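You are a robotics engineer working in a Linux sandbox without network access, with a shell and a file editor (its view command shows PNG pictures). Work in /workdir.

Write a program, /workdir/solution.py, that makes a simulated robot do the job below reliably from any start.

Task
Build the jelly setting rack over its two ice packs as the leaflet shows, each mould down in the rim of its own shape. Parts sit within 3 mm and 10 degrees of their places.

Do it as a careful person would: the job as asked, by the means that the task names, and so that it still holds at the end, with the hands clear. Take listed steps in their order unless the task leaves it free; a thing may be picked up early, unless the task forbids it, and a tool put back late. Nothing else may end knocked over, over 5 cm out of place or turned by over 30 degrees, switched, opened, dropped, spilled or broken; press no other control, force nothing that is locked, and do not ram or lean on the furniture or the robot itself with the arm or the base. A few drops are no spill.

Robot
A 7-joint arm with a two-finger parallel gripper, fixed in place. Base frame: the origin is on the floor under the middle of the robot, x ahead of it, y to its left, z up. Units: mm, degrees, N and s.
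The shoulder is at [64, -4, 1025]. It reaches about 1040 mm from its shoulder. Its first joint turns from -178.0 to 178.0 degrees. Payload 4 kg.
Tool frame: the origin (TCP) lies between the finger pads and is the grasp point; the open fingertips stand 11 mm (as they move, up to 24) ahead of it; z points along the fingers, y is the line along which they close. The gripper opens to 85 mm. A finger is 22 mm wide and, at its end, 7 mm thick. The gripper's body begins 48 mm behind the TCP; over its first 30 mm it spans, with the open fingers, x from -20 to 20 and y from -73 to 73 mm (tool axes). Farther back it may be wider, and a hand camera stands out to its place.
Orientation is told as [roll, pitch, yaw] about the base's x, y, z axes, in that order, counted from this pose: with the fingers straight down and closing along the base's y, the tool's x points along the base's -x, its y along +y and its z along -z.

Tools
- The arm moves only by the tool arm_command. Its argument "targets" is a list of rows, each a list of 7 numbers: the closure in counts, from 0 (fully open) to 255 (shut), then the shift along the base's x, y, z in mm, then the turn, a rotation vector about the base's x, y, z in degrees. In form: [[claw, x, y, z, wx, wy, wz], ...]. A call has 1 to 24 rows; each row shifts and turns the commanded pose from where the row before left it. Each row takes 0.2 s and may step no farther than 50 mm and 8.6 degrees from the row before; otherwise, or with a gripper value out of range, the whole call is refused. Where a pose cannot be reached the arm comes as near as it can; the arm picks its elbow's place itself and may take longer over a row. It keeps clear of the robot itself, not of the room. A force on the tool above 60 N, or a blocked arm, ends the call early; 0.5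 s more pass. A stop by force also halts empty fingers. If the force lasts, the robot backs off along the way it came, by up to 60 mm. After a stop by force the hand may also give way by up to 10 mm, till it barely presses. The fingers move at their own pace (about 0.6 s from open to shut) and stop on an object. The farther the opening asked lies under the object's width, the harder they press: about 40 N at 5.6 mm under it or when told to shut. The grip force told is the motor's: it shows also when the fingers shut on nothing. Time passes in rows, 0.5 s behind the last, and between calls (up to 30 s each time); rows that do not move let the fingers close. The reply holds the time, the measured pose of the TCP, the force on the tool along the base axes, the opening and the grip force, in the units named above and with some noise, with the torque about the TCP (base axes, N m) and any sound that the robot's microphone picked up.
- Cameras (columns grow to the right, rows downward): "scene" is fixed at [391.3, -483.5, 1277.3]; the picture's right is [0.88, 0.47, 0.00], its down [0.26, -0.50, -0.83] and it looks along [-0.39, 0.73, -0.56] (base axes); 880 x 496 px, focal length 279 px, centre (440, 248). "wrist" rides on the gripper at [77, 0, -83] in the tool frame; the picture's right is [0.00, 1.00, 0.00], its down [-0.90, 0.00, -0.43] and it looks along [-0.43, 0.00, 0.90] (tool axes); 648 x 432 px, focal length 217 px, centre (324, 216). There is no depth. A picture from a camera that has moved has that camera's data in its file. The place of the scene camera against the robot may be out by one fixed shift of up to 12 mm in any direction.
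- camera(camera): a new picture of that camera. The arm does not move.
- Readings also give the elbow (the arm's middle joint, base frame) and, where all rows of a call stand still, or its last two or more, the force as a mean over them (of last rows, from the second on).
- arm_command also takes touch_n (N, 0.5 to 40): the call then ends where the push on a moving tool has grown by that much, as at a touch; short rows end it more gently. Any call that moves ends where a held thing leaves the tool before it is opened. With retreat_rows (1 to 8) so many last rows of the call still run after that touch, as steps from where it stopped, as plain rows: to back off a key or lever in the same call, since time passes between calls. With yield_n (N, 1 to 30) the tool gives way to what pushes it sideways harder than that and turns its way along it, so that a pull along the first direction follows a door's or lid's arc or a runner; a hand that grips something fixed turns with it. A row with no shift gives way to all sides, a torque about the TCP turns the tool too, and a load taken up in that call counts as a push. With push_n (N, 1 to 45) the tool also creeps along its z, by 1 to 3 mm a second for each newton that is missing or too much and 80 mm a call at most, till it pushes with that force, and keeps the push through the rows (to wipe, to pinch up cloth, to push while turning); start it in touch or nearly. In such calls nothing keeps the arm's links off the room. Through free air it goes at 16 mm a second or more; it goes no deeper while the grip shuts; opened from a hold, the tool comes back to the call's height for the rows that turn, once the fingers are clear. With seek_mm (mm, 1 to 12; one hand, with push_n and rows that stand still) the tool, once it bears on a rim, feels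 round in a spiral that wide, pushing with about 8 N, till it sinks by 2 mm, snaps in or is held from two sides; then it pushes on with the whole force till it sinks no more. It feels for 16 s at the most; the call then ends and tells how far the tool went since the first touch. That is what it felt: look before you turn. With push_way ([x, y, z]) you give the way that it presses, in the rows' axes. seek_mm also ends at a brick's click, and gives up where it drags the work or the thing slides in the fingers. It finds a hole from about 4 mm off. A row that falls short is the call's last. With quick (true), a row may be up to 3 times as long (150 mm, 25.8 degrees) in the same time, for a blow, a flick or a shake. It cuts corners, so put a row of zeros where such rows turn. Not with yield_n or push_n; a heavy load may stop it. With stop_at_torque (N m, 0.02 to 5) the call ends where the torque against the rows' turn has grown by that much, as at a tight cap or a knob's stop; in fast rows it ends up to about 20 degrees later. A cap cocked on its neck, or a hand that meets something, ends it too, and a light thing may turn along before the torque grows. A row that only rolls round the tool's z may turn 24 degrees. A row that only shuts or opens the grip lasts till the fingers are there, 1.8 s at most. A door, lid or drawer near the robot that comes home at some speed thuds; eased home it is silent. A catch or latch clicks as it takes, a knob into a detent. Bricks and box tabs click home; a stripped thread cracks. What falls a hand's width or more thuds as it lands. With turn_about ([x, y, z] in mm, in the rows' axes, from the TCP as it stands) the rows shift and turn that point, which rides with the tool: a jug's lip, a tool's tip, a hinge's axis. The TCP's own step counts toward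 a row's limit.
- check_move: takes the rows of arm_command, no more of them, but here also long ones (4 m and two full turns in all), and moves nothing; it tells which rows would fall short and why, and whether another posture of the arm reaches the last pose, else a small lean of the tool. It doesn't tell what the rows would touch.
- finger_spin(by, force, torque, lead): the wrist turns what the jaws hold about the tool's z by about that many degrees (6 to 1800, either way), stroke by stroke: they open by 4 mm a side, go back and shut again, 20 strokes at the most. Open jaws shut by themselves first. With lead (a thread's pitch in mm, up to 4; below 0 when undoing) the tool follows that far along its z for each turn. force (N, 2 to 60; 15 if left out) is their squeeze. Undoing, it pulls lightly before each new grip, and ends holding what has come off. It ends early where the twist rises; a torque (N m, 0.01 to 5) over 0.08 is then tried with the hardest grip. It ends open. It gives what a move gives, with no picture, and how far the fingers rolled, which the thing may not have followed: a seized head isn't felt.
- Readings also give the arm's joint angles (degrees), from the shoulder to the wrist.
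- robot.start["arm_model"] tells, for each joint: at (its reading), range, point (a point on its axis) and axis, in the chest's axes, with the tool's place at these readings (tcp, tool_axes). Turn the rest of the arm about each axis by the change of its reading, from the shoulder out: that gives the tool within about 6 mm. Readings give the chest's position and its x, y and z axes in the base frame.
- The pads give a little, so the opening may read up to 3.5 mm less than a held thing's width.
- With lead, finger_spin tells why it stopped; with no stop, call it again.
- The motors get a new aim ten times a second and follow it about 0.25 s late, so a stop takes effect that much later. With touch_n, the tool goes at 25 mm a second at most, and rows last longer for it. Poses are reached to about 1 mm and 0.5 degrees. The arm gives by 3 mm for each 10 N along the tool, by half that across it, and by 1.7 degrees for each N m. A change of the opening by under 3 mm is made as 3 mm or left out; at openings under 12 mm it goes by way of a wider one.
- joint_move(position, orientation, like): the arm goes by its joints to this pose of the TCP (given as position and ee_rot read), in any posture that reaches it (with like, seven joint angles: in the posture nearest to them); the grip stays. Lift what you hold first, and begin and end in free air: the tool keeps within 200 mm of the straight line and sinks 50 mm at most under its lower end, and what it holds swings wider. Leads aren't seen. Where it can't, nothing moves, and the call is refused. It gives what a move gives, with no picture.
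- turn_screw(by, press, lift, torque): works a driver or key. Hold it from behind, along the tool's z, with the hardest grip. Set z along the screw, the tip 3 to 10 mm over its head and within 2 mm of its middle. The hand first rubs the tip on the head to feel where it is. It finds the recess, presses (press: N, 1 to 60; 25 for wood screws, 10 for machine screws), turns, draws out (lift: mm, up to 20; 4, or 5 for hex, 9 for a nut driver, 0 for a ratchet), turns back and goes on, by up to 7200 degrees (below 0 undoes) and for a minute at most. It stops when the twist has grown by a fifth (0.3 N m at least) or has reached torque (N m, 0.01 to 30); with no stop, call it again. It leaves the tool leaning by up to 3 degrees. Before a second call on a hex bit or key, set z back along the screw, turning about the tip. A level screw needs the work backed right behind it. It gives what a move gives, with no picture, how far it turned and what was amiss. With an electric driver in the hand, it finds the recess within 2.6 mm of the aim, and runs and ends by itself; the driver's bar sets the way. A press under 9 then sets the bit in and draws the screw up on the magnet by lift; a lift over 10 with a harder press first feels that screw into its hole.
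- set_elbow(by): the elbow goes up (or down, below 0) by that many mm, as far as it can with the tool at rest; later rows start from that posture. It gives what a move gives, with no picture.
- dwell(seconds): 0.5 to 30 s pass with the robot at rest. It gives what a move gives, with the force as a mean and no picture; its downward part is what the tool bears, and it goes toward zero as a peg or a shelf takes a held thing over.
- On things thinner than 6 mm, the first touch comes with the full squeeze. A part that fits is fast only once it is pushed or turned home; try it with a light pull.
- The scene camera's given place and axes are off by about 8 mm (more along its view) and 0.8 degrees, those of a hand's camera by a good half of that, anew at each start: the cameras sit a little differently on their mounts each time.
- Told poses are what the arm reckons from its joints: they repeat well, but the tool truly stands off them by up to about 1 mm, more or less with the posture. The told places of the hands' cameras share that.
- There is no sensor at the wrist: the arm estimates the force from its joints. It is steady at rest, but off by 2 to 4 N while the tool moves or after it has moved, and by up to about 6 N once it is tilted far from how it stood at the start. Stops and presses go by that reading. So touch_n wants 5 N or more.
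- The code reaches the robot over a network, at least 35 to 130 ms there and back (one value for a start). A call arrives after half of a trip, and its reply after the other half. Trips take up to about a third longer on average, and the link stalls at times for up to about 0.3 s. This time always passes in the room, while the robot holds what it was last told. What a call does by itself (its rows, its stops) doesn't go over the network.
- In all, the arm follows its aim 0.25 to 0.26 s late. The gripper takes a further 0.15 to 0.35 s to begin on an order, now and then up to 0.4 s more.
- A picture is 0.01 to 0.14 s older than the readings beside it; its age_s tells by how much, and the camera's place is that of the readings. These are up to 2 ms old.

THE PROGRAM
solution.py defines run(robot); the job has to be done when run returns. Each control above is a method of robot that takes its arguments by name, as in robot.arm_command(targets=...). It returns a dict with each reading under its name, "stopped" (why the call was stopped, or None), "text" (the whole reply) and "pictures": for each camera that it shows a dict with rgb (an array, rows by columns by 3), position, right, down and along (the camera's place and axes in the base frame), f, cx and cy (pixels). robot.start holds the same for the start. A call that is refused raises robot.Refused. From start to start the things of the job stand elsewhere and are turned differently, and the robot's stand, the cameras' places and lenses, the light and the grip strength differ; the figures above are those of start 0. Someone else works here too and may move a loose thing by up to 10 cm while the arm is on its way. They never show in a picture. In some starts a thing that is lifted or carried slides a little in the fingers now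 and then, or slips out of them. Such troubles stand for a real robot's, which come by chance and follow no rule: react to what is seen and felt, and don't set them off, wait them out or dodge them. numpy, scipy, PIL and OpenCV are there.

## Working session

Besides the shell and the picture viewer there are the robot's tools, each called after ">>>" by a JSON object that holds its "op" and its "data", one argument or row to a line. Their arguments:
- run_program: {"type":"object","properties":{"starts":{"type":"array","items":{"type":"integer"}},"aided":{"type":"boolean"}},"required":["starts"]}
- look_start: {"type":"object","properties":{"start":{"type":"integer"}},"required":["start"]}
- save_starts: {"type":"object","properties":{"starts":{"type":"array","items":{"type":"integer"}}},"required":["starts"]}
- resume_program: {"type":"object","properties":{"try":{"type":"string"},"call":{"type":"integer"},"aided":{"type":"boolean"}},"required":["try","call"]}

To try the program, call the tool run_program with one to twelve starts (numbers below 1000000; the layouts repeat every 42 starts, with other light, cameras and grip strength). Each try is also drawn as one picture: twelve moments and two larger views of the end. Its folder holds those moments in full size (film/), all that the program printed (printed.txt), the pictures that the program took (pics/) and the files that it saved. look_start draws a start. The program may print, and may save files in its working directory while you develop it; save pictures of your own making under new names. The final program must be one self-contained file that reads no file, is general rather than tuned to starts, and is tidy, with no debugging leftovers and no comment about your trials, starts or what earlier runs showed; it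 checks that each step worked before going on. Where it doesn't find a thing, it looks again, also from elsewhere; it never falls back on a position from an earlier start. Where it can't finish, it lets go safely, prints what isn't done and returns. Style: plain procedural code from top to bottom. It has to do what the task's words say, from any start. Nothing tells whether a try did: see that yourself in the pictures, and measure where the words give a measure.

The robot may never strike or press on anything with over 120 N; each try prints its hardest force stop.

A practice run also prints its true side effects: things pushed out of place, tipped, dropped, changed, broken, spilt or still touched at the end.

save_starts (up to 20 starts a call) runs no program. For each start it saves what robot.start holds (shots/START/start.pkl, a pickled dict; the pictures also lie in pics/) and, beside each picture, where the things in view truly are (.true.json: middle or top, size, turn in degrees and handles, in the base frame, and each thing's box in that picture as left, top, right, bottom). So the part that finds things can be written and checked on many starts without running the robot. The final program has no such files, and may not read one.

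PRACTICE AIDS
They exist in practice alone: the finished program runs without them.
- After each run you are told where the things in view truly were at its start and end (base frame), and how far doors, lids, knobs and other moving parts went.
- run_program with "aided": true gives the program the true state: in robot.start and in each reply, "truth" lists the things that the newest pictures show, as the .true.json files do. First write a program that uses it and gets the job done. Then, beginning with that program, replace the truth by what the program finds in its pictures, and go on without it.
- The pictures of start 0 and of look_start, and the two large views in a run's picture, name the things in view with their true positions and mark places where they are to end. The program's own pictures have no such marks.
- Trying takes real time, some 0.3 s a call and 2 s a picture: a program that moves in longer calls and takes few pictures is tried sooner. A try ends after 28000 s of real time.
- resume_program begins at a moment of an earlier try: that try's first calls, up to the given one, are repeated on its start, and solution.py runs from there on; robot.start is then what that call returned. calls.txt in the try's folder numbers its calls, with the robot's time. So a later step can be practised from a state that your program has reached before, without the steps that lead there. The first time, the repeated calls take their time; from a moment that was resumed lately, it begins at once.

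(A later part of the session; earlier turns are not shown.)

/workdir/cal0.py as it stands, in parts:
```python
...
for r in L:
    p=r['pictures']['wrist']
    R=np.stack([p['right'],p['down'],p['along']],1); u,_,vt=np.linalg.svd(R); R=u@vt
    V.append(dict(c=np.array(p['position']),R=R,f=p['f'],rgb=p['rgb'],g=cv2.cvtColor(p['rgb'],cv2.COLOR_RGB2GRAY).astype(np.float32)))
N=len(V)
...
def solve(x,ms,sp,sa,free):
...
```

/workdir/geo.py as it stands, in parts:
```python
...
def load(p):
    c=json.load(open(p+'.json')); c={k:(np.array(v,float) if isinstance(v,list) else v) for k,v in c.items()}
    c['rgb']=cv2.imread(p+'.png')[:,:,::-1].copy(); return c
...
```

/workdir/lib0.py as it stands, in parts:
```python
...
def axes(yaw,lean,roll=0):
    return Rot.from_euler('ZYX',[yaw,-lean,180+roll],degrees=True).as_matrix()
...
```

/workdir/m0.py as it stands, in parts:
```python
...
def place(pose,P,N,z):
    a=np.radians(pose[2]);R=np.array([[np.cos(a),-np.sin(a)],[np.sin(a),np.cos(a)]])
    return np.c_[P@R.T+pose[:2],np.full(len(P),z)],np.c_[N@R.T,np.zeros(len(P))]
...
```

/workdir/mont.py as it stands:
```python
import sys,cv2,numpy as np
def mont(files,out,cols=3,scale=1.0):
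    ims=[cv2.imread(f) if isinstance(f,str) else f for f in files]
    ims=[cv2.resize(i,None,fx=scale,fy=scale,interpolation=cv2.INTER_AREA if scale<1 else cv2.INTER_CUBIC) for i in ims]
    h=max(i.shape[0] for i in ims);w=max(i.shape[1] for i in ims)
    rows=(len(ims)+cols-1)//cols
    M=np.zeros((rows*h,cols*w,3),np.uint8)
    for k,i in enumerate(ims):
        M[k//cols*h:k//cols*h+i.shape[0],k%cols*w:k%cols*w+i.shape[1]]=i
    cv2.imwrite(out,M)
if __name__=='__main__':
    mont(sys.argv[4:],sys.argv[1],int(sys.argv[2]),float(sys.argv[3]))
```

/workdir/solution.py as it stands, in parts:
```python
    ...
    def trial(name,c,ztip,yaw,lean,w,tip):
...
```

View /workdir/view/a.png

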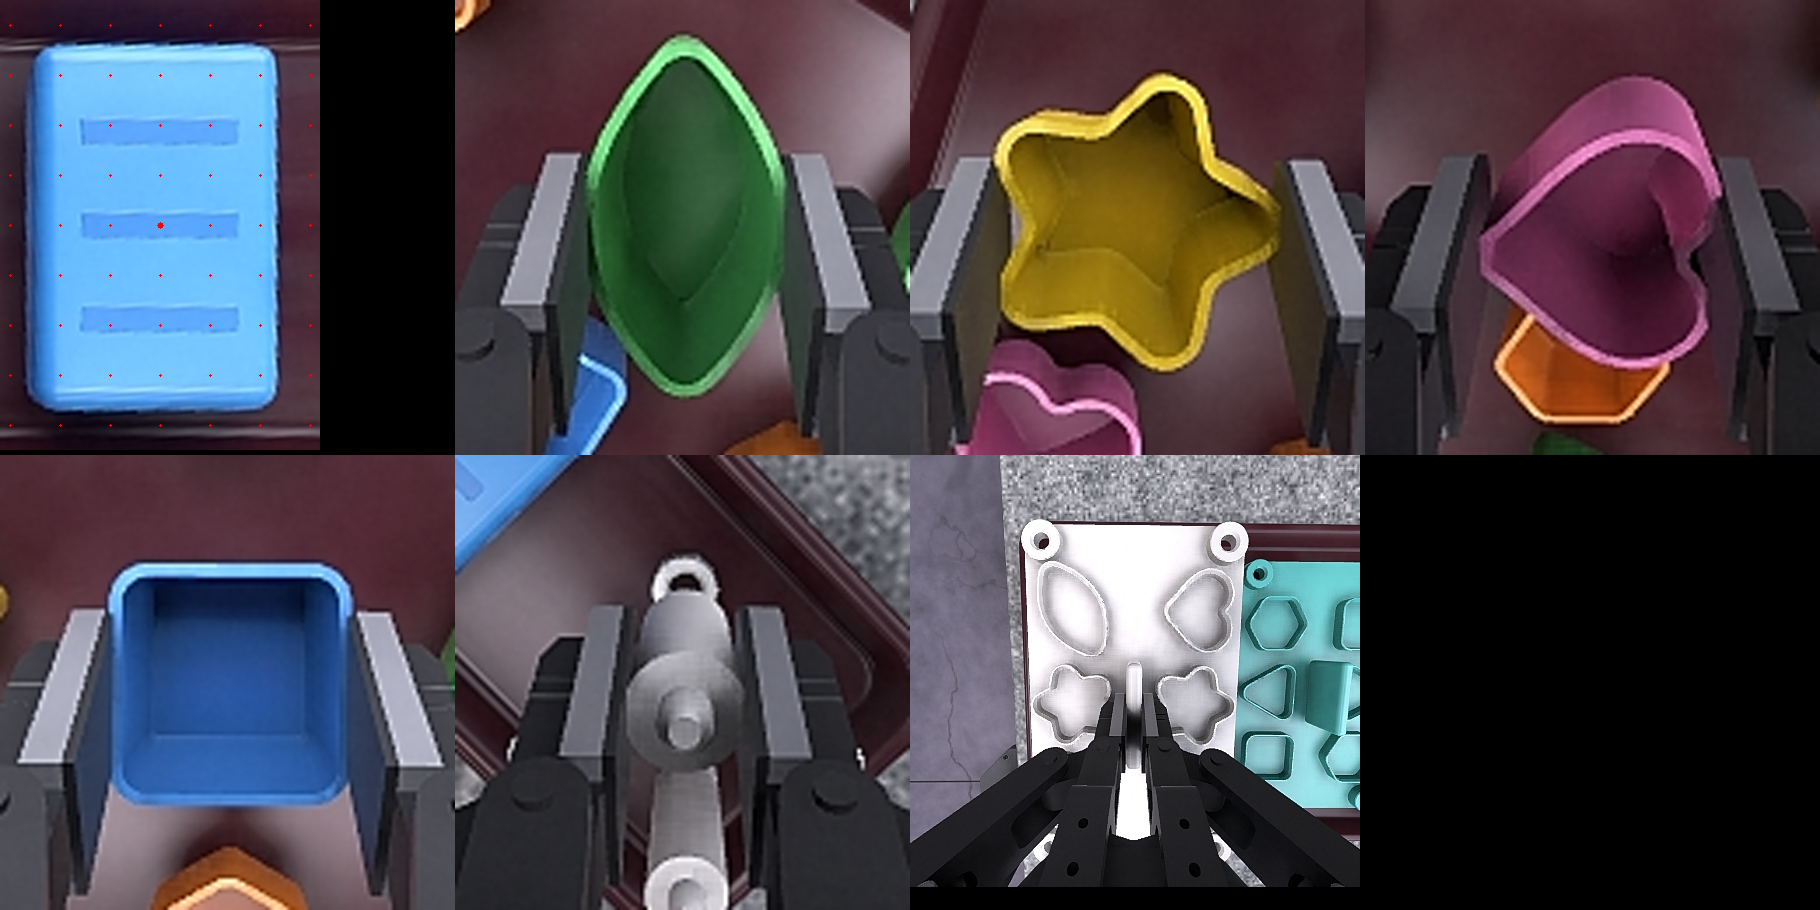

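```bash
cd /workdir; mkdir -p src; cat > src/1_parts.py <<'E'
"""Builds the jelly setting rack in its ice pan.

The order is the leaflet's: two ice packs, the white deck, its six moulds, four posts, the teal
deck, its six moulds. Every part is found, followed in the hand and checked in its place by
fitting its edges to pictures of the wrist camera. Lengths are in mm, angles in degrees. A pose is
a 4 x 4 matrix; a part's origin is the middle of its underside.
"""
import cv2
import numpy as np
from scipy.interpolate import CubicSpline
from scipy.optimize import least_squares
from scipy.spatial.transform import Rotation

# ---------------------------------------------------------------- the kit

# The middle line of each mould's lip: its symmetry, and its radii over half of one sector.
LIPS = {
    "heart": (1, [11.9, 12.2, 13.3, 15.2, 16.9, 18.4, 19.6, 20.7, 21.5, 22.0, 22.4, 22.5, 22.3, 21.8, 21.0, 20.1,
                  19.1, 18.1, 17.1, 16.4, 15.8, 15.3, 15.1, 14.9, 15.0, 15.2, 15.7, 16.4, 17.4, 18.2, 18.5]),
    "star": (5, [23.0, 22.7, 21.9, 20.4, 18.9, 17.6, 16.6, 15.9, 15.6]),
    "leaf": (2, [27.3, 26.9, 25.4, 23.7, 22.3, 21.0, 20.0, 19.1, 18.3, 17.6, 17.0, 16.5, 16.1, 15.8, 15.5, 15.3,
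                 15.2, 15.1, 15.1]),
    "square": (4, [17.9, 18.0, 18.2, 18.7, 19.4, 20.3, 21.5, 22.7, 23.1]),
    "triangle": (3, [22.9, 22.6, 21.7, 19.9, 18.4, 17.2, 16.3, 15.5, 15.0, 14.6, 14.3, 14.1, 14.1]),
    "hexagon": (6, [20.8, 20.6, 20.0, 19.4, 19.1, 18.9, 18.8]),
}
# The rims of a deck as (shape, x, y, turn); each has a twin half a turn round the deck's middle.
RIMS = {
    "white deck": [("star", 0, 37.2, 90), ("leaf", 58, 37, 30), ("heart", -58, 38.3, 90)],
    "teal deck": [("triangle", 0, 37.1, 90), ("hexagon", 58, 37, 90), ("square", -58, 37, 0)],
}
SOCKETS = [(98, 55), (-98, 55), (98, -55), (-98, -55)]
POCKETS = [(42, 0), (-42, 0)]
TRAY_FLOOR, PAN_FLOOR, LEDGE, PLATE, SOCKET, RIM, MOULD, POST, PEG = 3, 3, 28, 3, 10, 8, 24, 50, 8
COUNT = {"pan": 1, "pack": 2, "white deck": 1, "teal deck": 1, "post": 4, **{shape: 2 for shape in LIPS}}
FOLD = {"pan": 2, "pack": 2, "white deck": 2, "teal deck": 2, "post": 12, **{k: v[0] for k, v in LIPS.items()}}
HUE = {"heart": 330, "star": 48, "leaf": 130, "square": 212, "triangle": 272, "hexagon": 24,
       "pack": 208, "teal deck": 172}
GREY = np.array([1, 1, 1]) / 3
TONE = {"pack": np.array([-0.7, 0, 0.7]), "teal deck": np.array([-0.7, 0.7, 0])}

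# ---------------------------------------------------------------- the robot

SHOULDER = np.array([60, 0, 1024.7])
WRIST_TO_TCP, ARM_REACH = 309.5, 731
CAMERA_IN_TOOL, CAMERA_SLANT = np.array([77, 0, -83]), 25.5
OPEN = 85
COUNTER_GUESS = 740

state = {}


class Setback(Exception):
    """A step did not go as it should; the text tells how."""


# ---------------------------------------------------------------- poses and outlines

def pose(x=0, y=0, z=0, yaw=0):
    return frame([x, y, z], Rotation.from_euler("z", yaw, degrees=True).as_matrix())


def frame(position, axes):
    result = np.eye(4)
    result[:3, :3], result[:3, 3] = axes, position
    return result


def tool_pose(position, heading, lean, roll=0):
    """The camera's side faces `heading`; with a positive lean the fingers point that way too."""
    return frame(position, Rotation.from_euler("ZYX", [heading, -lean, 180 + roll], degrees=True).as_matrix())


def tool_angles(tool):
    heading, pitch, roll = Rotation.from_matrix(tool[:3, :3]).as_euler("ZYX", degrees=True)
    return np.array([heading, -pitch, wrap(roll - 180)])


def apply(where, points):
    return np.asarray(points) @ where[:3, :3].T + where[:3, 3]


def raised(where, height):
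    return pose(z=height) @ where


def wrap(angle, period=360):
    return (angle + period / 2) % period - period / 2


def yaw_of(where):
    return np.degrees(np.arctan2(where[1, 0], where[0, 0]))


def tilt_of(where):
    return np.degrees(np.arccos(np.clip(where[2, 2], -1, 1)))


def turn_between(a, b):
    """The rotation vector, in the base's axes, that takes pose a to pose b."""
    return Rotation.from_matrix(b[:3, :3] @ a[:3, :3].T).as_rotvec(degrees=True)


def apart(a, b):
    return np.linalg.norm(a[:2, 3] - b[:2, 3])


def unit(vectors):
    return vectors / np.maximum(np.linalg.norm(vectors, axis=-1, keepdims=True), 1e-9)


def circle(radius, count=24, at=(0, 0)):
    """Outlines are pairs of points and outward normals in the plane."""
    angles = np.arange(count) * 2 * np.pi / count
    normals = np.c_[np.cos(angles), np.sin(angles)]
    return normals * radius + at, normals


def rectangle(half_x, half_y, corner, spacing=4, at=(0, 0)):
    """The four straight sides, without the corners."""
    points, normals = [], []
    for sign in (1, -1):
        for x in np.linspace(corner - half_x, half_x - corner, max(2, int(2 * (half_x - corner) / spacing))):
            points.append([x, sign * half_y])
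            normals.append([0, sign])
        for y in np.linspace(corner - half_y, half_y - corner, max(2, int(2 * (half_y - corner) / spacing))):
            points.append([sign * half_x, y])
            normals.append([sign, 0])
    return np.array(points) + at, np.array(normals, float)


def lip(shape, offset, count=60, at=(0, 0), turn=0):
    fold, radii = LIPS[shape]
    radii = np.r_[radii, radii[-2::-1]]
    radius = CubicSpline(np.linspace(0, 2 * np.pi / fold, len(radii)), radii, bc_type="periodic")
    angles = np.arange(count) * 2 * np.pi / count
    out = np.c_[np.cos(angles), np.sin(angles)]
    normals = unit(out * radius(angles)[:, None] - out[:, ::-1] * [-1, 1] * radius(angles, 1)[:, None])
    spin = pose(yaw=turn)[:2, :2]
    return (out * radius(angles)[:, None] + offset * normals) @ spin.T + at, normals @ spin.T


def rims_of(deck):
    return [(shape, side * x, side * y, turn + 90 - 90 * side) for shape, x, y, turn in RIMS[deck] for side in (1, -1)]


def at_height(points, height):
    return np.c_[points, np.full(len(points), height)]


# ---------------------------------------------------------------- what the parts look like

def edge(outline, height, tone=None, side=0, line=False):
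    """Edge points. Across them `tone` falls outward (None: any change of colour), or is high on a
    thin line. With side 1 they count where they face away from the camera, with -1 toward it."""
    points, normals = outline
    count = len(points)
    return {"points": at_height(points, height), "normals": at_height(normals, 0),
            "tone": np.tile(np.zeros(3) if tone is None else tone, (count, 1)),
            "side": np.full(count, side), "line": np.full(count, line)}


def edges_of(kind):
    tone = TONE.get(kind, GREY)
    if kind in LIPS:
        parts = [edge(lip(kind, -1), MOULD, -GREY), edge(lip(kind, 1), MOULD, GREY, -1),
                 edge(lip(kind, 1), MOULD, None, 1), edge(lip(kind, -1.1), 2, None, -1)]
    elif kind == "pack":
        parts = [edge(rectangle(25, 37.5, 5, 2.5), 16.7, tone, 1), edge(rectangle(25, 37.5, 5, 2.5), 3.7, tone, -1)]
        parts += [edge(rectangle(15.7, 2.6, 1.5, 3, (0, y)), 20, -GREY) for y in (-18.7, 0, 18.7)]
    elif kind == "post":
        parts = [edge(circle(9, 40), POST, GREY), edge(circle(9, 40), 0, None, -1),
                 edge(circle(2.2, 10), POST + PEG, GREY), edge(circle(3.8, 16), POST, -GREY, -1)]
    elif kind == "pan":
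        parts = [edge(rectangle(116, 73.5, 20), 38, GREY, line=True), edge(rectangle(114.9, 72.4, 20), 38, -GREY)]
        parts += [edge(rectangle(8.6, 59.8, 2, 3, (x, 0)), LEDGE, GREY) for x in (99, -99)]
    else:
        parts = [edge(rectangle(110, 67.5, 24), PLATE, tone, 1), edge(rectangle(110, 67.5, 24), 1, tone, -1)]
        parts += [edge(circle(11, 20, at), SOCKET, GREY) for at in SOCKETS]
        parts += [edge(circle(4.5, 14, at), SOCKET - 1, -GREY) for at in SOCKETS]
        parts += [edge(lip(shape, 2.8, 30, (x, y), turn), PLATE + RIM, GREY, line=True)
                  for shape, x, y, turn in rims_of(kind)]
    return {key: np.concatenate([part[key] for part in parts]) for key in parts[0]}


def solids_of(kind):
    """A part as upright prisms: (outline points, underside, top)."""
    if kind in LIPS:
        return [(lip(kind, 1)[0], 0, MOULD)]
    if kind == "pack":
        return [(rectangle(25, 37.5, 0)[0], 0, 20)]
    if kind == "post":
        return [(circle(9)[0], 0, POST), (circle(4, 8)[0], -PEG, POST + PEG)]
    if kind == "pan":
        return [(rectangle(117, 74.5, 0)[0], 0, 38)] + \
               [(rectangle(9, 60, 0, at=(x, 0))[0], 0, LEDGE) for x in (99, -99)]
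    return [(rectangle(110, 67.5, 0)[0], 0, PLATE), (rectangle(28, 4, 0, 2)[0], 0, 36)] + \
           [(circle(11, at=at)[0], 0, SOCKET) for at in SOCKETS] + \
           [(lip(shape, 3.5, 40, (x, y), turn)[0], 0, PLATE + RIM) for shape, x, y, turn in rims_of(kind)]


def skin_of(kind):
    """Points on the walls of a part's prisms."""
    return np.vstack([at_height(points, z) for points, low, top in solids_of(kind)
                      for z in np.linspace(low, top, int((top - low) / 5) + 2)])


EDGES = {kind: edges_of(kind) for kind in COUNT}
SKIN = {kind: skin_of(kind) for kind in COUNT}


def fingertip(opening):
    """How far the fingertips stand ahead of the TCP."""
    return np.sqrt(57.15 ** 2 - (opening / 2 - 5.3) ** 2) - 32.9


def hand_boxes(opening):
    """The hand as boxes (low corner, high corner) in the tool frame; the camera's comes last."""
    half, tip = opening / 2, fingertip(opening)
    boxes = []
    for low, high in (([-11, half, tip - 16], [11, half + 7.5, tip]),
                      ([-11, half, tip - 38], [11, half + 13, tip - 16]),
                      ([-19, half, -48], [19, half + 26, tip - 38])):
        boxes += [(low, high), ([low[0], -high[1], low[2]], [high[0], -low[1], high[2]])]
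    boxes += [([-20, -73, -78], [20, 73, -48]), ([-42, -48, -200], [42, 48, -75]), ([40, -46, -115], [100, 46, -68])]
    return np.array(boxes, float)

E
cat > src/2_vision.py <<'E'

# ---------------------------------------------------------------- pictures

def look():
    """A picture of the wrist camera, with the camera's corrected place."""
    picture = state["robot"].camera(camera="wrist")["pictures"]["wrist"]
    left, _, right = np.linalg.svd(np.stack([picture["right"], picture["down"], picture["along"]], 1))
    told = frame(picture["position"], left @ right)
    return {"rgb": np.asarray(picture["rgb"], np.float32) / 255 * state["balance"], "told": told,
            "camera": told @ state["mount"], "f": picture["f"],
            "centre": np.array([picture["cx"], picture["cy"]]) - 0.5,
            "tool": state["tool"], "opening": state["opening"]}


def project(view, points):
    local = (points - view["camera"][:3, 3]) @ view["camera"][:3, :3]
    return local[..., :2] / np.maximum(local[..., 2:], 1) * view["f"] + view["centre"]


def rays(view, pixels):
    flat = (pixels - view["centre"]) / view["f"]
    return np.concatenate([flat, np.ones_like(flat[..., :1])], -1) @ view["camera"][:3, :3].T


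def on_plane(view, pixels, height):
    eye, ways = view["camera"][:3, 3], rays(view, pixels)
    return eye + ways * (height - eye[2]) / ways[..., 2:]


def sample(image, pixels):
    return cv2.remap(image, pixels.astype(np.float32), None, cv2.INTER_LINEAR)


def behind_boxes(view, points, where, boxes):
    """Which points are hidden by boxes given in the frame `where`."""
    back = np.linalg.inv(where)
    eye = apply(back, view["camera"][:3, 3])
    ways = apply(back, points) - eye + 1e-9
    ends = (boxes[:, :, None] - eye) / ways
    enter, leave = ends.min(1).max(-1), ends.max(1).min(-1)
    return ((enter < leave) & (enter < 0.98) & (leave > 0)).any(0)


def in_sight(view, points, apart_from=None):
    """Which points lie in the picture and are hidden neither by the hand nor by another part."""
    pixels = project(view, points)
    seen = ((pixels > 4) & (pixels < np.array(view["rgb"].shape[1::-1]) - 5)).all(1)
    seen &= ~behind_boxes(view, points, view["tool"], hand_boxes(view["opening"])[:-1])
    for thing in state["things"] if apart_from else []:
        if thing is apart_from or thing["kind"] == "pan":
            continue
        boxes = np.array([[[*outline.min(0), low], [*outline.max(0), top]]
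                          for outline, low, top in solids_of_cached(thing["kind"])[:2]])
        seen &= ~behind_boxes(view, points, pose_of(thing, view["tool"]), boxes)
    return seen


SOLIDS = {kind: solids_of(kind) for kind in COUNT}


def solids_of_cached(kind):
    return SOLIDS[kind]


def pose_of(thing, tool):
    return tool @ thing["in hand"] if "in hand" in thing else thing["pose"]


def free_pixels(view):
    """1 where the picture shows the room, 0 where it shows the hand."""
    if "free" not in view:
        rows, columns = view["rgb"].shape[:2]
        pixels = np.stack(np.meshgrid(np.arange(0, columns, 4) + 1.5, np.arange(0, rows, 4) + 1.5), -1)
        far = view["camera"][:3, 3] + 500 * rays(view, pixels.reshape(-1, 2))
        free = ~behind_boxes(view, far, view["tool"], hand_boxes(view["opening"])[:-1]).reshape(pixels.shape[:2])
        view["free"] = cv2.resize(cv2.erode(free.astype(np.float32), np.ones((3, 3))), (columns, rows))
    return view["free"]


def from_above(view, grid, height):
    """The picture laid onto a level plane, and how far each cell of it can be trusted."""
    points = np.dstack([grid, np.full(grid.shape[:2], height)])
    pixels = project(view, points)
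    steepness = -unit(points - view["camera"][:3, 3])[..., 2]
    trust = cv2.erode((sample(free_pixels(view), pixels) > 0.99).astype(np.float32), np.ones((5, 5)))
    return sample(view["rgb"], pixels), trust * np.clip((steepness - 0.5) * 4, 0, 1).astype(np.float32)


def plane_grid(low, high, cell):
    return np.stack(np.meshgrid(np.arange(low[0], high[0], cell), np.arange(low[1], high[1], cell)), -1)


def colour_mask(kind, rgb):
    """Which pixels have the colour of this kind of part."""
    hue, saturation, value = np.moveaxis(cv2.cvtColor(rgb.astype(np.float32), cv2.COLOR_RGB2HSV), -1, 0)
    if kind in HUE:
        return (abs(wrap(hue - HUE[kind])) < 17) & (saturation > 0.3) & (value > 0.08)
    return (saturation < 0.22) & (value > 0.12)


# ---------------------------------------------------------------- the camera's true place

def texture_matches(views, reach):
    """Spots of the speckled counter that show in two pictures: (picture, picture, pixel, pixel)."""
    eyes = np.array([view["camera"][:2, 3] for view in views])
    grid, half, maps = plane_grid(eyes.min(0) - 260, eyes.max(0) + 260, 1), 17, []
    for view in views:
        rgb, trust = from_above(view, grid, state["counter"])
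        smooth = cv2.blur(rgb, (5, 5))
        fine = cv2.GaussianBlur(rgb.mean(2), (0, 0), 1) - cv2.GaussianBlur(rgb.mean(2), (0, 0), 5)
        grain = cv2.medianBlur(np.clip(abs(fine) / (smooth.mean(2) + 0.05) * 2000, 0, 255).astype(np.uint8), 15)
        usable = (trust > 0.5) & (np.ptp(smooth, axis=2) < 0.3 * smooth.max(2)) & (grain > 16)
        maps.append((fine, cv2.erode(usable.astype(np.uint8), np.ones((2 * half + 1, 2 * half + 1)))))
    matches, border = [], half + reach + 1
    for i, j in zip(*np.triu_indices(len(views), 1)):
        spots = np.argwhere((maps[i][1] & maps[j][1])[border:-border:16, border:-border:16]) * 16 + border
        for row, column in spots[::len(spots) // 40 + 1]:
            patch = maps[i][0][row - half:row + half + 1, column - half:column + half + 1]
            around = maps[j][0][row - border:row + border + 1, column - border:column + border + 1]
            score = cv2.matchTemplate(around, patch, cv2.TM_CCOEFF_NORMED)
            r, c = np.array(np.unravel_index(score[1:-1, 1:-1].argmax(), (2 * reach + 1, 2 * reach + 1))) + 1
            if score[r, c] > 0.65:
                shift = np.array([c + peak_offset(*score[r, c - 1:c + 2]), r + peak_offset(*score[r - 1:r + 2, c])])
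                spot = np.r_[grid[row, column], state["counter"]]
                matches.append([i, j, *project(views[i], spot), *project(views[j], spot + [*(shift - reach - 1), 0])])
    return np.array(matches).reshape(-1, 6)


def peak_offset(before, peak, after):
    return np.clip((before - after) / np.minimum(2 * (before - 2 * peak + after), -1e-9), -0.5, 0.5)


def small_move(values):
    return frame(values[:3], Rotation.from_rotvec(values[3:], degrees=True).as_matrix())


def calibrate(views):
    """Finds the camera's seat on its mount, the counter's height and the colour cast."""
    spread = np.r_[[5] * 3, [0.5] * 3, 10, np.tile([0.3] * 3 + [0.03] * 3, len(views))]
    values = np.zeros(len(spread))

    def misfit(trial):
        gaps = np.zeros((len(matches), 2))
        for k, view in enumerate(views):
            view["camera"] = view["told"] @ small_move(trial[:6]) @ small_move(trial[7 + 6 * k:13 + 6 * k])
            for end, sign in ((0, 1), (1, -1)):
                mine = matches[:, end] == k
                spots = on_plane(view, matches[mine, 2 + 2 * end:4 + 2 * end], COUNTER_GUESS + trial[6])
                gaps[mine] += sign * spots[:, :2]
        return gaps.ravel()

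    for reach, tolerances in ((22, (5, 2, 0.7, 0.3)), (4, (0.5, 0.25, 0.25))):
        matches = texture_matches(views, reach)
        if len(matches) < 40:
            raise Setback("the counter shows too little texture to calibrate the camera")
        for tolerance in tolerances:
            weight = 1 / np.sqrt(1 + (misfit(values) / tolerance) ** 2) / tolerance / 1.5
            values = least_squares(lambda trial: np.r_[misfit(trial) * weight, trial / spread], values, max_nfev=3).x
        state["mount"], state["counter"] = small_move(values[:6]), COUNTER_GUESS + values[6]
        error = np.median(abs(misfit(values)))
    if error > 0.4:
        raise Setback("the camera's pictures do not agree with each other")
    colour = np.median([views[int(i)]["rgb"][int(v) - 4:int(v) + 5, int(u) - 4:int(u) + 5].mean((0, 1))
                        for i, _, u, v, _, _ in matches], 0)
    state["balance"] = (colour.mean() / colour).astype(np.float32)
    for view in views:
        view["rgb"] *= state["balance"]


# ---------------------------------------------------------------- fitting parts to pictures

def visible_edges(view, thing, where):
    """The edge points of a part that the camera can see if the part stands at `where`."""
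    edges = EDGES[thing["kind"]]
    points, normals = apply(where, edges["points"]), edges["normals"] @ where[:3, :3].T
    facing = (unit(points - view["camera"][:3, 3]) * normals).sum(1)
    keep = (edges["side"] == 0) | (edges["side"] > 0) & (facing > -0.05) | (edges["side"] < 0) & (facing < -0.17)
    keep &= in_sight(view, points, thing) & (edges["points"][:, 2] >= thing.get("sunk", 0))
    return {key: values[keep] for key, values in edges.items()}


def edge_strength(view, edges, where, offsets):
    """Where the edge points fall in the picture, the way across them, and how much the picture
    looks like such an edge at these offsets (pixels) along that way."""
    points, normals = apply(where, edges["points"]), edges["normals"] @ where[:3, :3].T
    pixels = project(view, points)
    along = unit(project(view, points + 0.1 * np.cross(normals, where[:3, 2])) - pixels)
    across = along[:, ::-1] * [1, -1]
    across *= np.sign((across * (project(view, points + 0.1 * normals) - pixels)).sum(1))[:, None]

    def colour(shift):
        spots = pixels[:, None] + across[:, None] * (offsets + shift)[None, :, None]
        return (sample(view["rgb"], spots + 0.6 * along[:, None]) + sample(view["rgb"], spots - 0.6 * along[:, None])) / 2

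    inner, outer, tone = colour(-0.8), colour(0.8), edges["tone"][:, None]
    strength = np.where(edges["tone"].any(1)[:, None], ((inner - outer) * tone).sum(2),
                        np.linalg.norm(inner - outer, axis=2) / 1.7)
    if edges["line"].any():
        middle = colour(0)
        drops = np.stack([((middle - colour(shift)) * tone).sum(2) for shift in (-2, 2)])
        strength = np.where(edges["line"][:, None], np.minimum(drops.mean(0), 3 * drops.min(0)), strength)
    return pixels, across, strength / ((inner + outer).mean((1, 2))[:, None] / 2 + 0.15)


def agreement(view, edges, where):
    """From 0 (chance) to 1: how well the picture shows these edges."""
    if len(edges["points"]) < 12:
        return 0.0
    strength = edge_strength(view, edges, where, np.zeros(1))[2][:, 0]
    return np.tanh(strength[edges["tone"].any(1)] / 0.04).mean()


def fit(thing, views, start, spread, axes=np.eye(3)):
    """Moves a part from `start` onto its edges in the pictures. `spread` tells how far it may be
    off along and about the given axes."""
    middle = apply(start, [0, 0, SKIN[thing["kind"]][:, 2].max() * 0.7])
    about, values, where = frame(middle, axes), np.zeros(6), start
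    seen = [(view, visible_edges(view, thing, start)) for view in views]
    seen = [(view, edges) for view, edges in seen if len(edges["points"]) >= 12]

    def moved(trial):
        return about @ small_move(trial) @ np.linalg.inv(about) @ start

    for reach in (3, 2.5, 2, 1.5, 1.5):
        normal, pull = np.diag(1 / np.square(spread)), -values / np.square(spread)
        offsets = np.arange(-reach - 0.5, reach + 0.6, 0.5)
        for view, edges in seen:
            pixels, across, strength = edge_strength(view, edges, where, offsets)
            core, rows = strength[:, 1:-1], np.arange(len(pixels))
            peaks = core * (core >= strength[:, :-2]) * (core > strength[:, 2:])
            best = (peaks * np.exp(-0.7 * (offsets[1:-1] / reach) ** 2)).argmax(1)
            gap = offsets[best + 1] + 0.5 * peak_offset(*(strength[rows, best + k] for k in range(3)))
            weight = np.tanh(np.maximum(peaks[rows, best] - 0.008, 0) / 0.05) / (1 + (3 * gap / reach) ** 2)
            weight *= 4 * min(1, 60 / len(gap))
            slopes = np.stack([((project(view, apply(moved(values + 0.01 * step), edges["points"])) - pixels)
                                * across).sum(1) / 0.01 for step in np.eye(6)], 1)
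            normal += slopes.T @ (slopes * weight[:, None])
            pull += slopes.T @ (weight * gap)
        values = values + np.linalg.solve(normal, pull)
        where = moved(values)
    counts = [len(edges["points"]) for _, edges in seen]
    quality = np.average([agreement(view, edges, where) for view, edges in seen], weights=counts) if seen else 0.0
    return where, quality


LEVEL = np.array([5, 5, 0.01, 0.01, 0.01, 8])


def has_colour(thing, views, where):
    kind = thing["kind"]
    outline, _, top = SOLIDS[kind][0]
    points = apply(where, at_height(0.7 * outline, top))
    votes = np.concatenate([colour_mask(kind, sample(view["rgb"], project(view, points)[None]))[0]
                            [in_sight(view, points, thing)] for view in views])
    return len(votes) > 5 and votes.mean() > 0.6


def candidates(kind, views, low, high, height, yaws):
    """Level poses within a region at which the pictures show the edges of this kind of part."""
    edges, cell = EDGES[kind], 1 if kind in LIPS or kind == "post" else 1.5
    use = (edges["side"] >= 0) & ~edges["line"]
    points, normals, tone = edges["points"][use], edges["normals"][use, :2], TONE.get(kind, GREY)
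    signs = np.where(edges["tone"][use].any(1), np.sign(edges["tone"][use] @ tone), 1)
    half = int(np.linalg.norm(points[:, :2], axis=1).max() / cell) + 2
    grid = plane_grid(np.array(low) - half * cell, np.array(high) + half * cell, cell)
    slopes = {}
    for z in np.unique(points[:, 2]):
        total, weight = np.zeros(grid.shape, np.float32), 0.3
        for view in views:
            rgb, trust = from_above(view, grid, height + z)
            flat = cv2.GaussianBlur(rgb @ tone.astype(np.float32), (0, 0), 0.8)
            slope = np.dstack([cv2.Sobel(flat, -1, 1, 0), cv2.Sobel(flat, -1, 0, 1)]) / 8
            total -= slope * (trust / (np.linalg.norm(slope, axis=2) + 0.02))[..., None]
            weight = weight + trust
        slopes[z] = total / weight[..., None]
    best, best_yaw = np.full(grid.shape[:2], -1.0), np.zeros(grid.shape[:2])
    for yaw in yaws:
        spin, score = pose(yaw=yaw)[:2, :2], 0
        cells = np.rint(points[:, :2] @ spin.T / cell).astype(int) + half
        for z, slope in slopes.items():
            kernel, mine = np.zeros((2 * half + 1, 2 * half + 1, 2), np.float32), points[:, 2] == z
            np.add.at(kernel, (cells[mine, 1], cells[mine, 0]), (normals @ spin.T * signs[:, None])[mine])
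            score = score + cv2.matchTemplate(slope, kernel, cv2.TM_CCORR) / len(points)
        inside = np.s_[half:-half, half:-half]
        best_yaw[inside][score > best[inside]] = yaw
        best[inside] = np.maximum(best[inside], score)
    peaks = np.argwhere((best > 0.12) & (best >= cv2.dilate(best, np.ones((13, 13)))))
    peaks = sorted(peaks, key=lambda peak: -best[tuple(peak)])[:3 * COUNT[kind] + 2]
    return [pose(*grid[row, column], height, best_yaw[row, column]) for row, column in peaks]


def find(thing, views, low, high, height, yaws=None):
    """The poses in a region that pass as this part, the most convincing first."""
    kind = thing["kind"]
    if yaws is None:
        yaws = [0] if kind == "post" else np.arange(0, 360 / FOLD[kind], 6 if kind in LIPS else 3)
    found = []
    for start in candidates(kind, views, low, high, height, yaws):
        where, quality = fit(thing, views, start, LEVEL)
        if quality > CONVINCING and has_colour(thing, views, where):
            found.append((quality, where))
    return [where for _, where in sorted(found, key=lambda entry: -entry[0])]


CONVINCING = 0.45
E
cat > off.py <<'E'
import pickle,sys,glob,time
import numpy as np
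np.set_printoptions(suppress=True,linewidth=200,precision=2)
exec(''.join(open(f).read() for f in sorted(glob.glob('/workdir/src/[0-9]_*.py'))))
from mont import mont
def oldview(r):
    p=r['pictures']['wrist']
    l,_,rr=np.linalg.svd(np.stack([p['right'],p['down'],p['along']],1)); told=frame(p['position'],l@rr)
    s,c=np.sin(np.radians(25.53)),np.cos(np.radians(25.53))
    nom=frame(CAMERA_IN_TOOL,np.array([[0,1,0],[-c,0,-s],[-s,0,c]]).T)
    return dict(rgb=p['rgb'].astype(np.float32)/255*state['balance'],told=told,camera=told@state['mount'],f=p['f'],centre=np.array([p['cx'],p['cy']])-.5,tool=told@np.linalg.inv(nom),opening=r['state']['gripper_width'] if 'state' in r else 85)
def overlay(view,items,box=None,s=3):
    im=np.clip(view['rgb'][:,:,::-1]*255,0,255).astype(np.uint8)
    x0,y0,x1,y1=box or (0,0,648,432)
    im=cv2.resize(im[y0:y1,x0:x1],None,fx=s,fy=s,interpolation=cv2.INTER_CUBIC)
    for th,w in items:
        e=visible_edges(view,th,w)
        for q in project(view,apply(w,e['points'])):
            cv2.circle(im,tuple(np.rint(((q-[x0,y0]+.5)*s-.5)*16).astype(int)),14,(0,0,255) if th['kind'] not in('heart','hexagon') else (0,255,0),-1,cv2.LINE_AA,4)
    return im
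def sp(w): return '(%.1f %.1f %.1f y%.1f t%.1f)'%(*w[:3,3],yaw_of(w),tilt_of(w))
state.update(balance=np.ones(3,np.float32),mount=np.eye(4),counter=740,things=[])
E
python3 - <<'E'
from off import *
L=pickle.load(open('runs/004_start6/log.pkl','rb'))
vs=[oldview(L[i]) for i in (1,2,3,8,15,16,21)]
t=time.time();calibrate(vs);print(state['mount'][:3,3],turn_between(np.eye(4),state['mount']),state['counter'],state['balance'],time.time()-t)
for k in COUNT:
    t=time.time();th={'kind':k}
    f=find(th,vs,(340,-280),(800,760),state['counter']+{'pan':0,'post':13}.get(k,3))
    print(k,'%.1fs'%(time.time()-t),[(sp(w),round(fit(th,vs,w,LEVEL)[1],2)) for w in f])
L=pickle.load(open('runs/005_start6/log.pkl','rb'))
ims=[]
for i in (0,3,6):
    v=oldview(L[i]);im=overlay(v,[],s=1);im[...,2]=np.where(free_pixels(v)<.5,120,im[...,2]);ims.append(im[180:])
mont(ims,'view/a.png',3,1)
E
```

```text
[-0.48  2.64  1.27] [ 0.09  0.17 -0.53] 740.7980622239915 [1.02 1.02 0.97] 11.134114503860474
pan 12.5s [('(632.4 273.0 740.8 y95.8 t0.0)', np.float64(0.85))]
pack 11.0s [('(453.7 364.0 743.8 y86.5 t0.0)', np.float64(1.0)), ('(449.1 288.2 743.8 y86.5 t0.0)', np.float64(0.96)), ('(430.4 289.3 743.8 y86.5 t0.0)', np.float64(0.62))]
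white deck 15.1s [('(441.2 604.8 743.8 y89.2 t0.0)', np.float64(0.69))]
teal deck 14.9s [('(597.0 602.5 743.8 y89.2 t0.0)', np.float64(0.76))]
post 3.3s [('(464.8 215.2 753.8 y-0.1 t0.0)', np.float64(0.92)), ('(405.8 675.6 753.8 y0.0 t0.0)', np.float64(0.87)), ('(493.9 674.5 753.8 y0.0 t0.0)', np.float64(0.86)), ('(399.1 715.2 753.8 y0.0 t0.0)', np.float64(0.73)), ('(404.0 519.2 753.8 y0.0 t0.0)', np.float64(0.7))]
heart 7.6s [('(528.2 40.3 743.8 y-2.9 t0.0)', np.float64(1.0)), ('(453.4 44.2 743.8 y-2.8 t0.0)', np.float64(1.0))]
star 2.5s [('(600.3 36.7 743.8 y-2.9 t0.0)', np.float64(1.0))]
leaf 4.4s []
square 2.4s [('(596.5 -38.1 743.8 y-2.9 t0.0)', np.float64(1.0)), ('(671.3 -41.9 743.8 y-2.9 t0.0)', np.float64(1.0))]
triangle 2.8s [('(675.2 32.9 743.8 y-2.9 t0.0)', np.float64(1.0))]
hexagon 2.4s [('(521.7 -34.3 743.8 y-2.8 t0.0)', np.float64(1.0))]<string>:437: RuntimeWarning: Mean of empty slice.
numpy/_core/_methods.py:144: RuntimeWarning: invalid value encountered in scalar divide
  ret = ret.dtype.type(ret / rcount)
```

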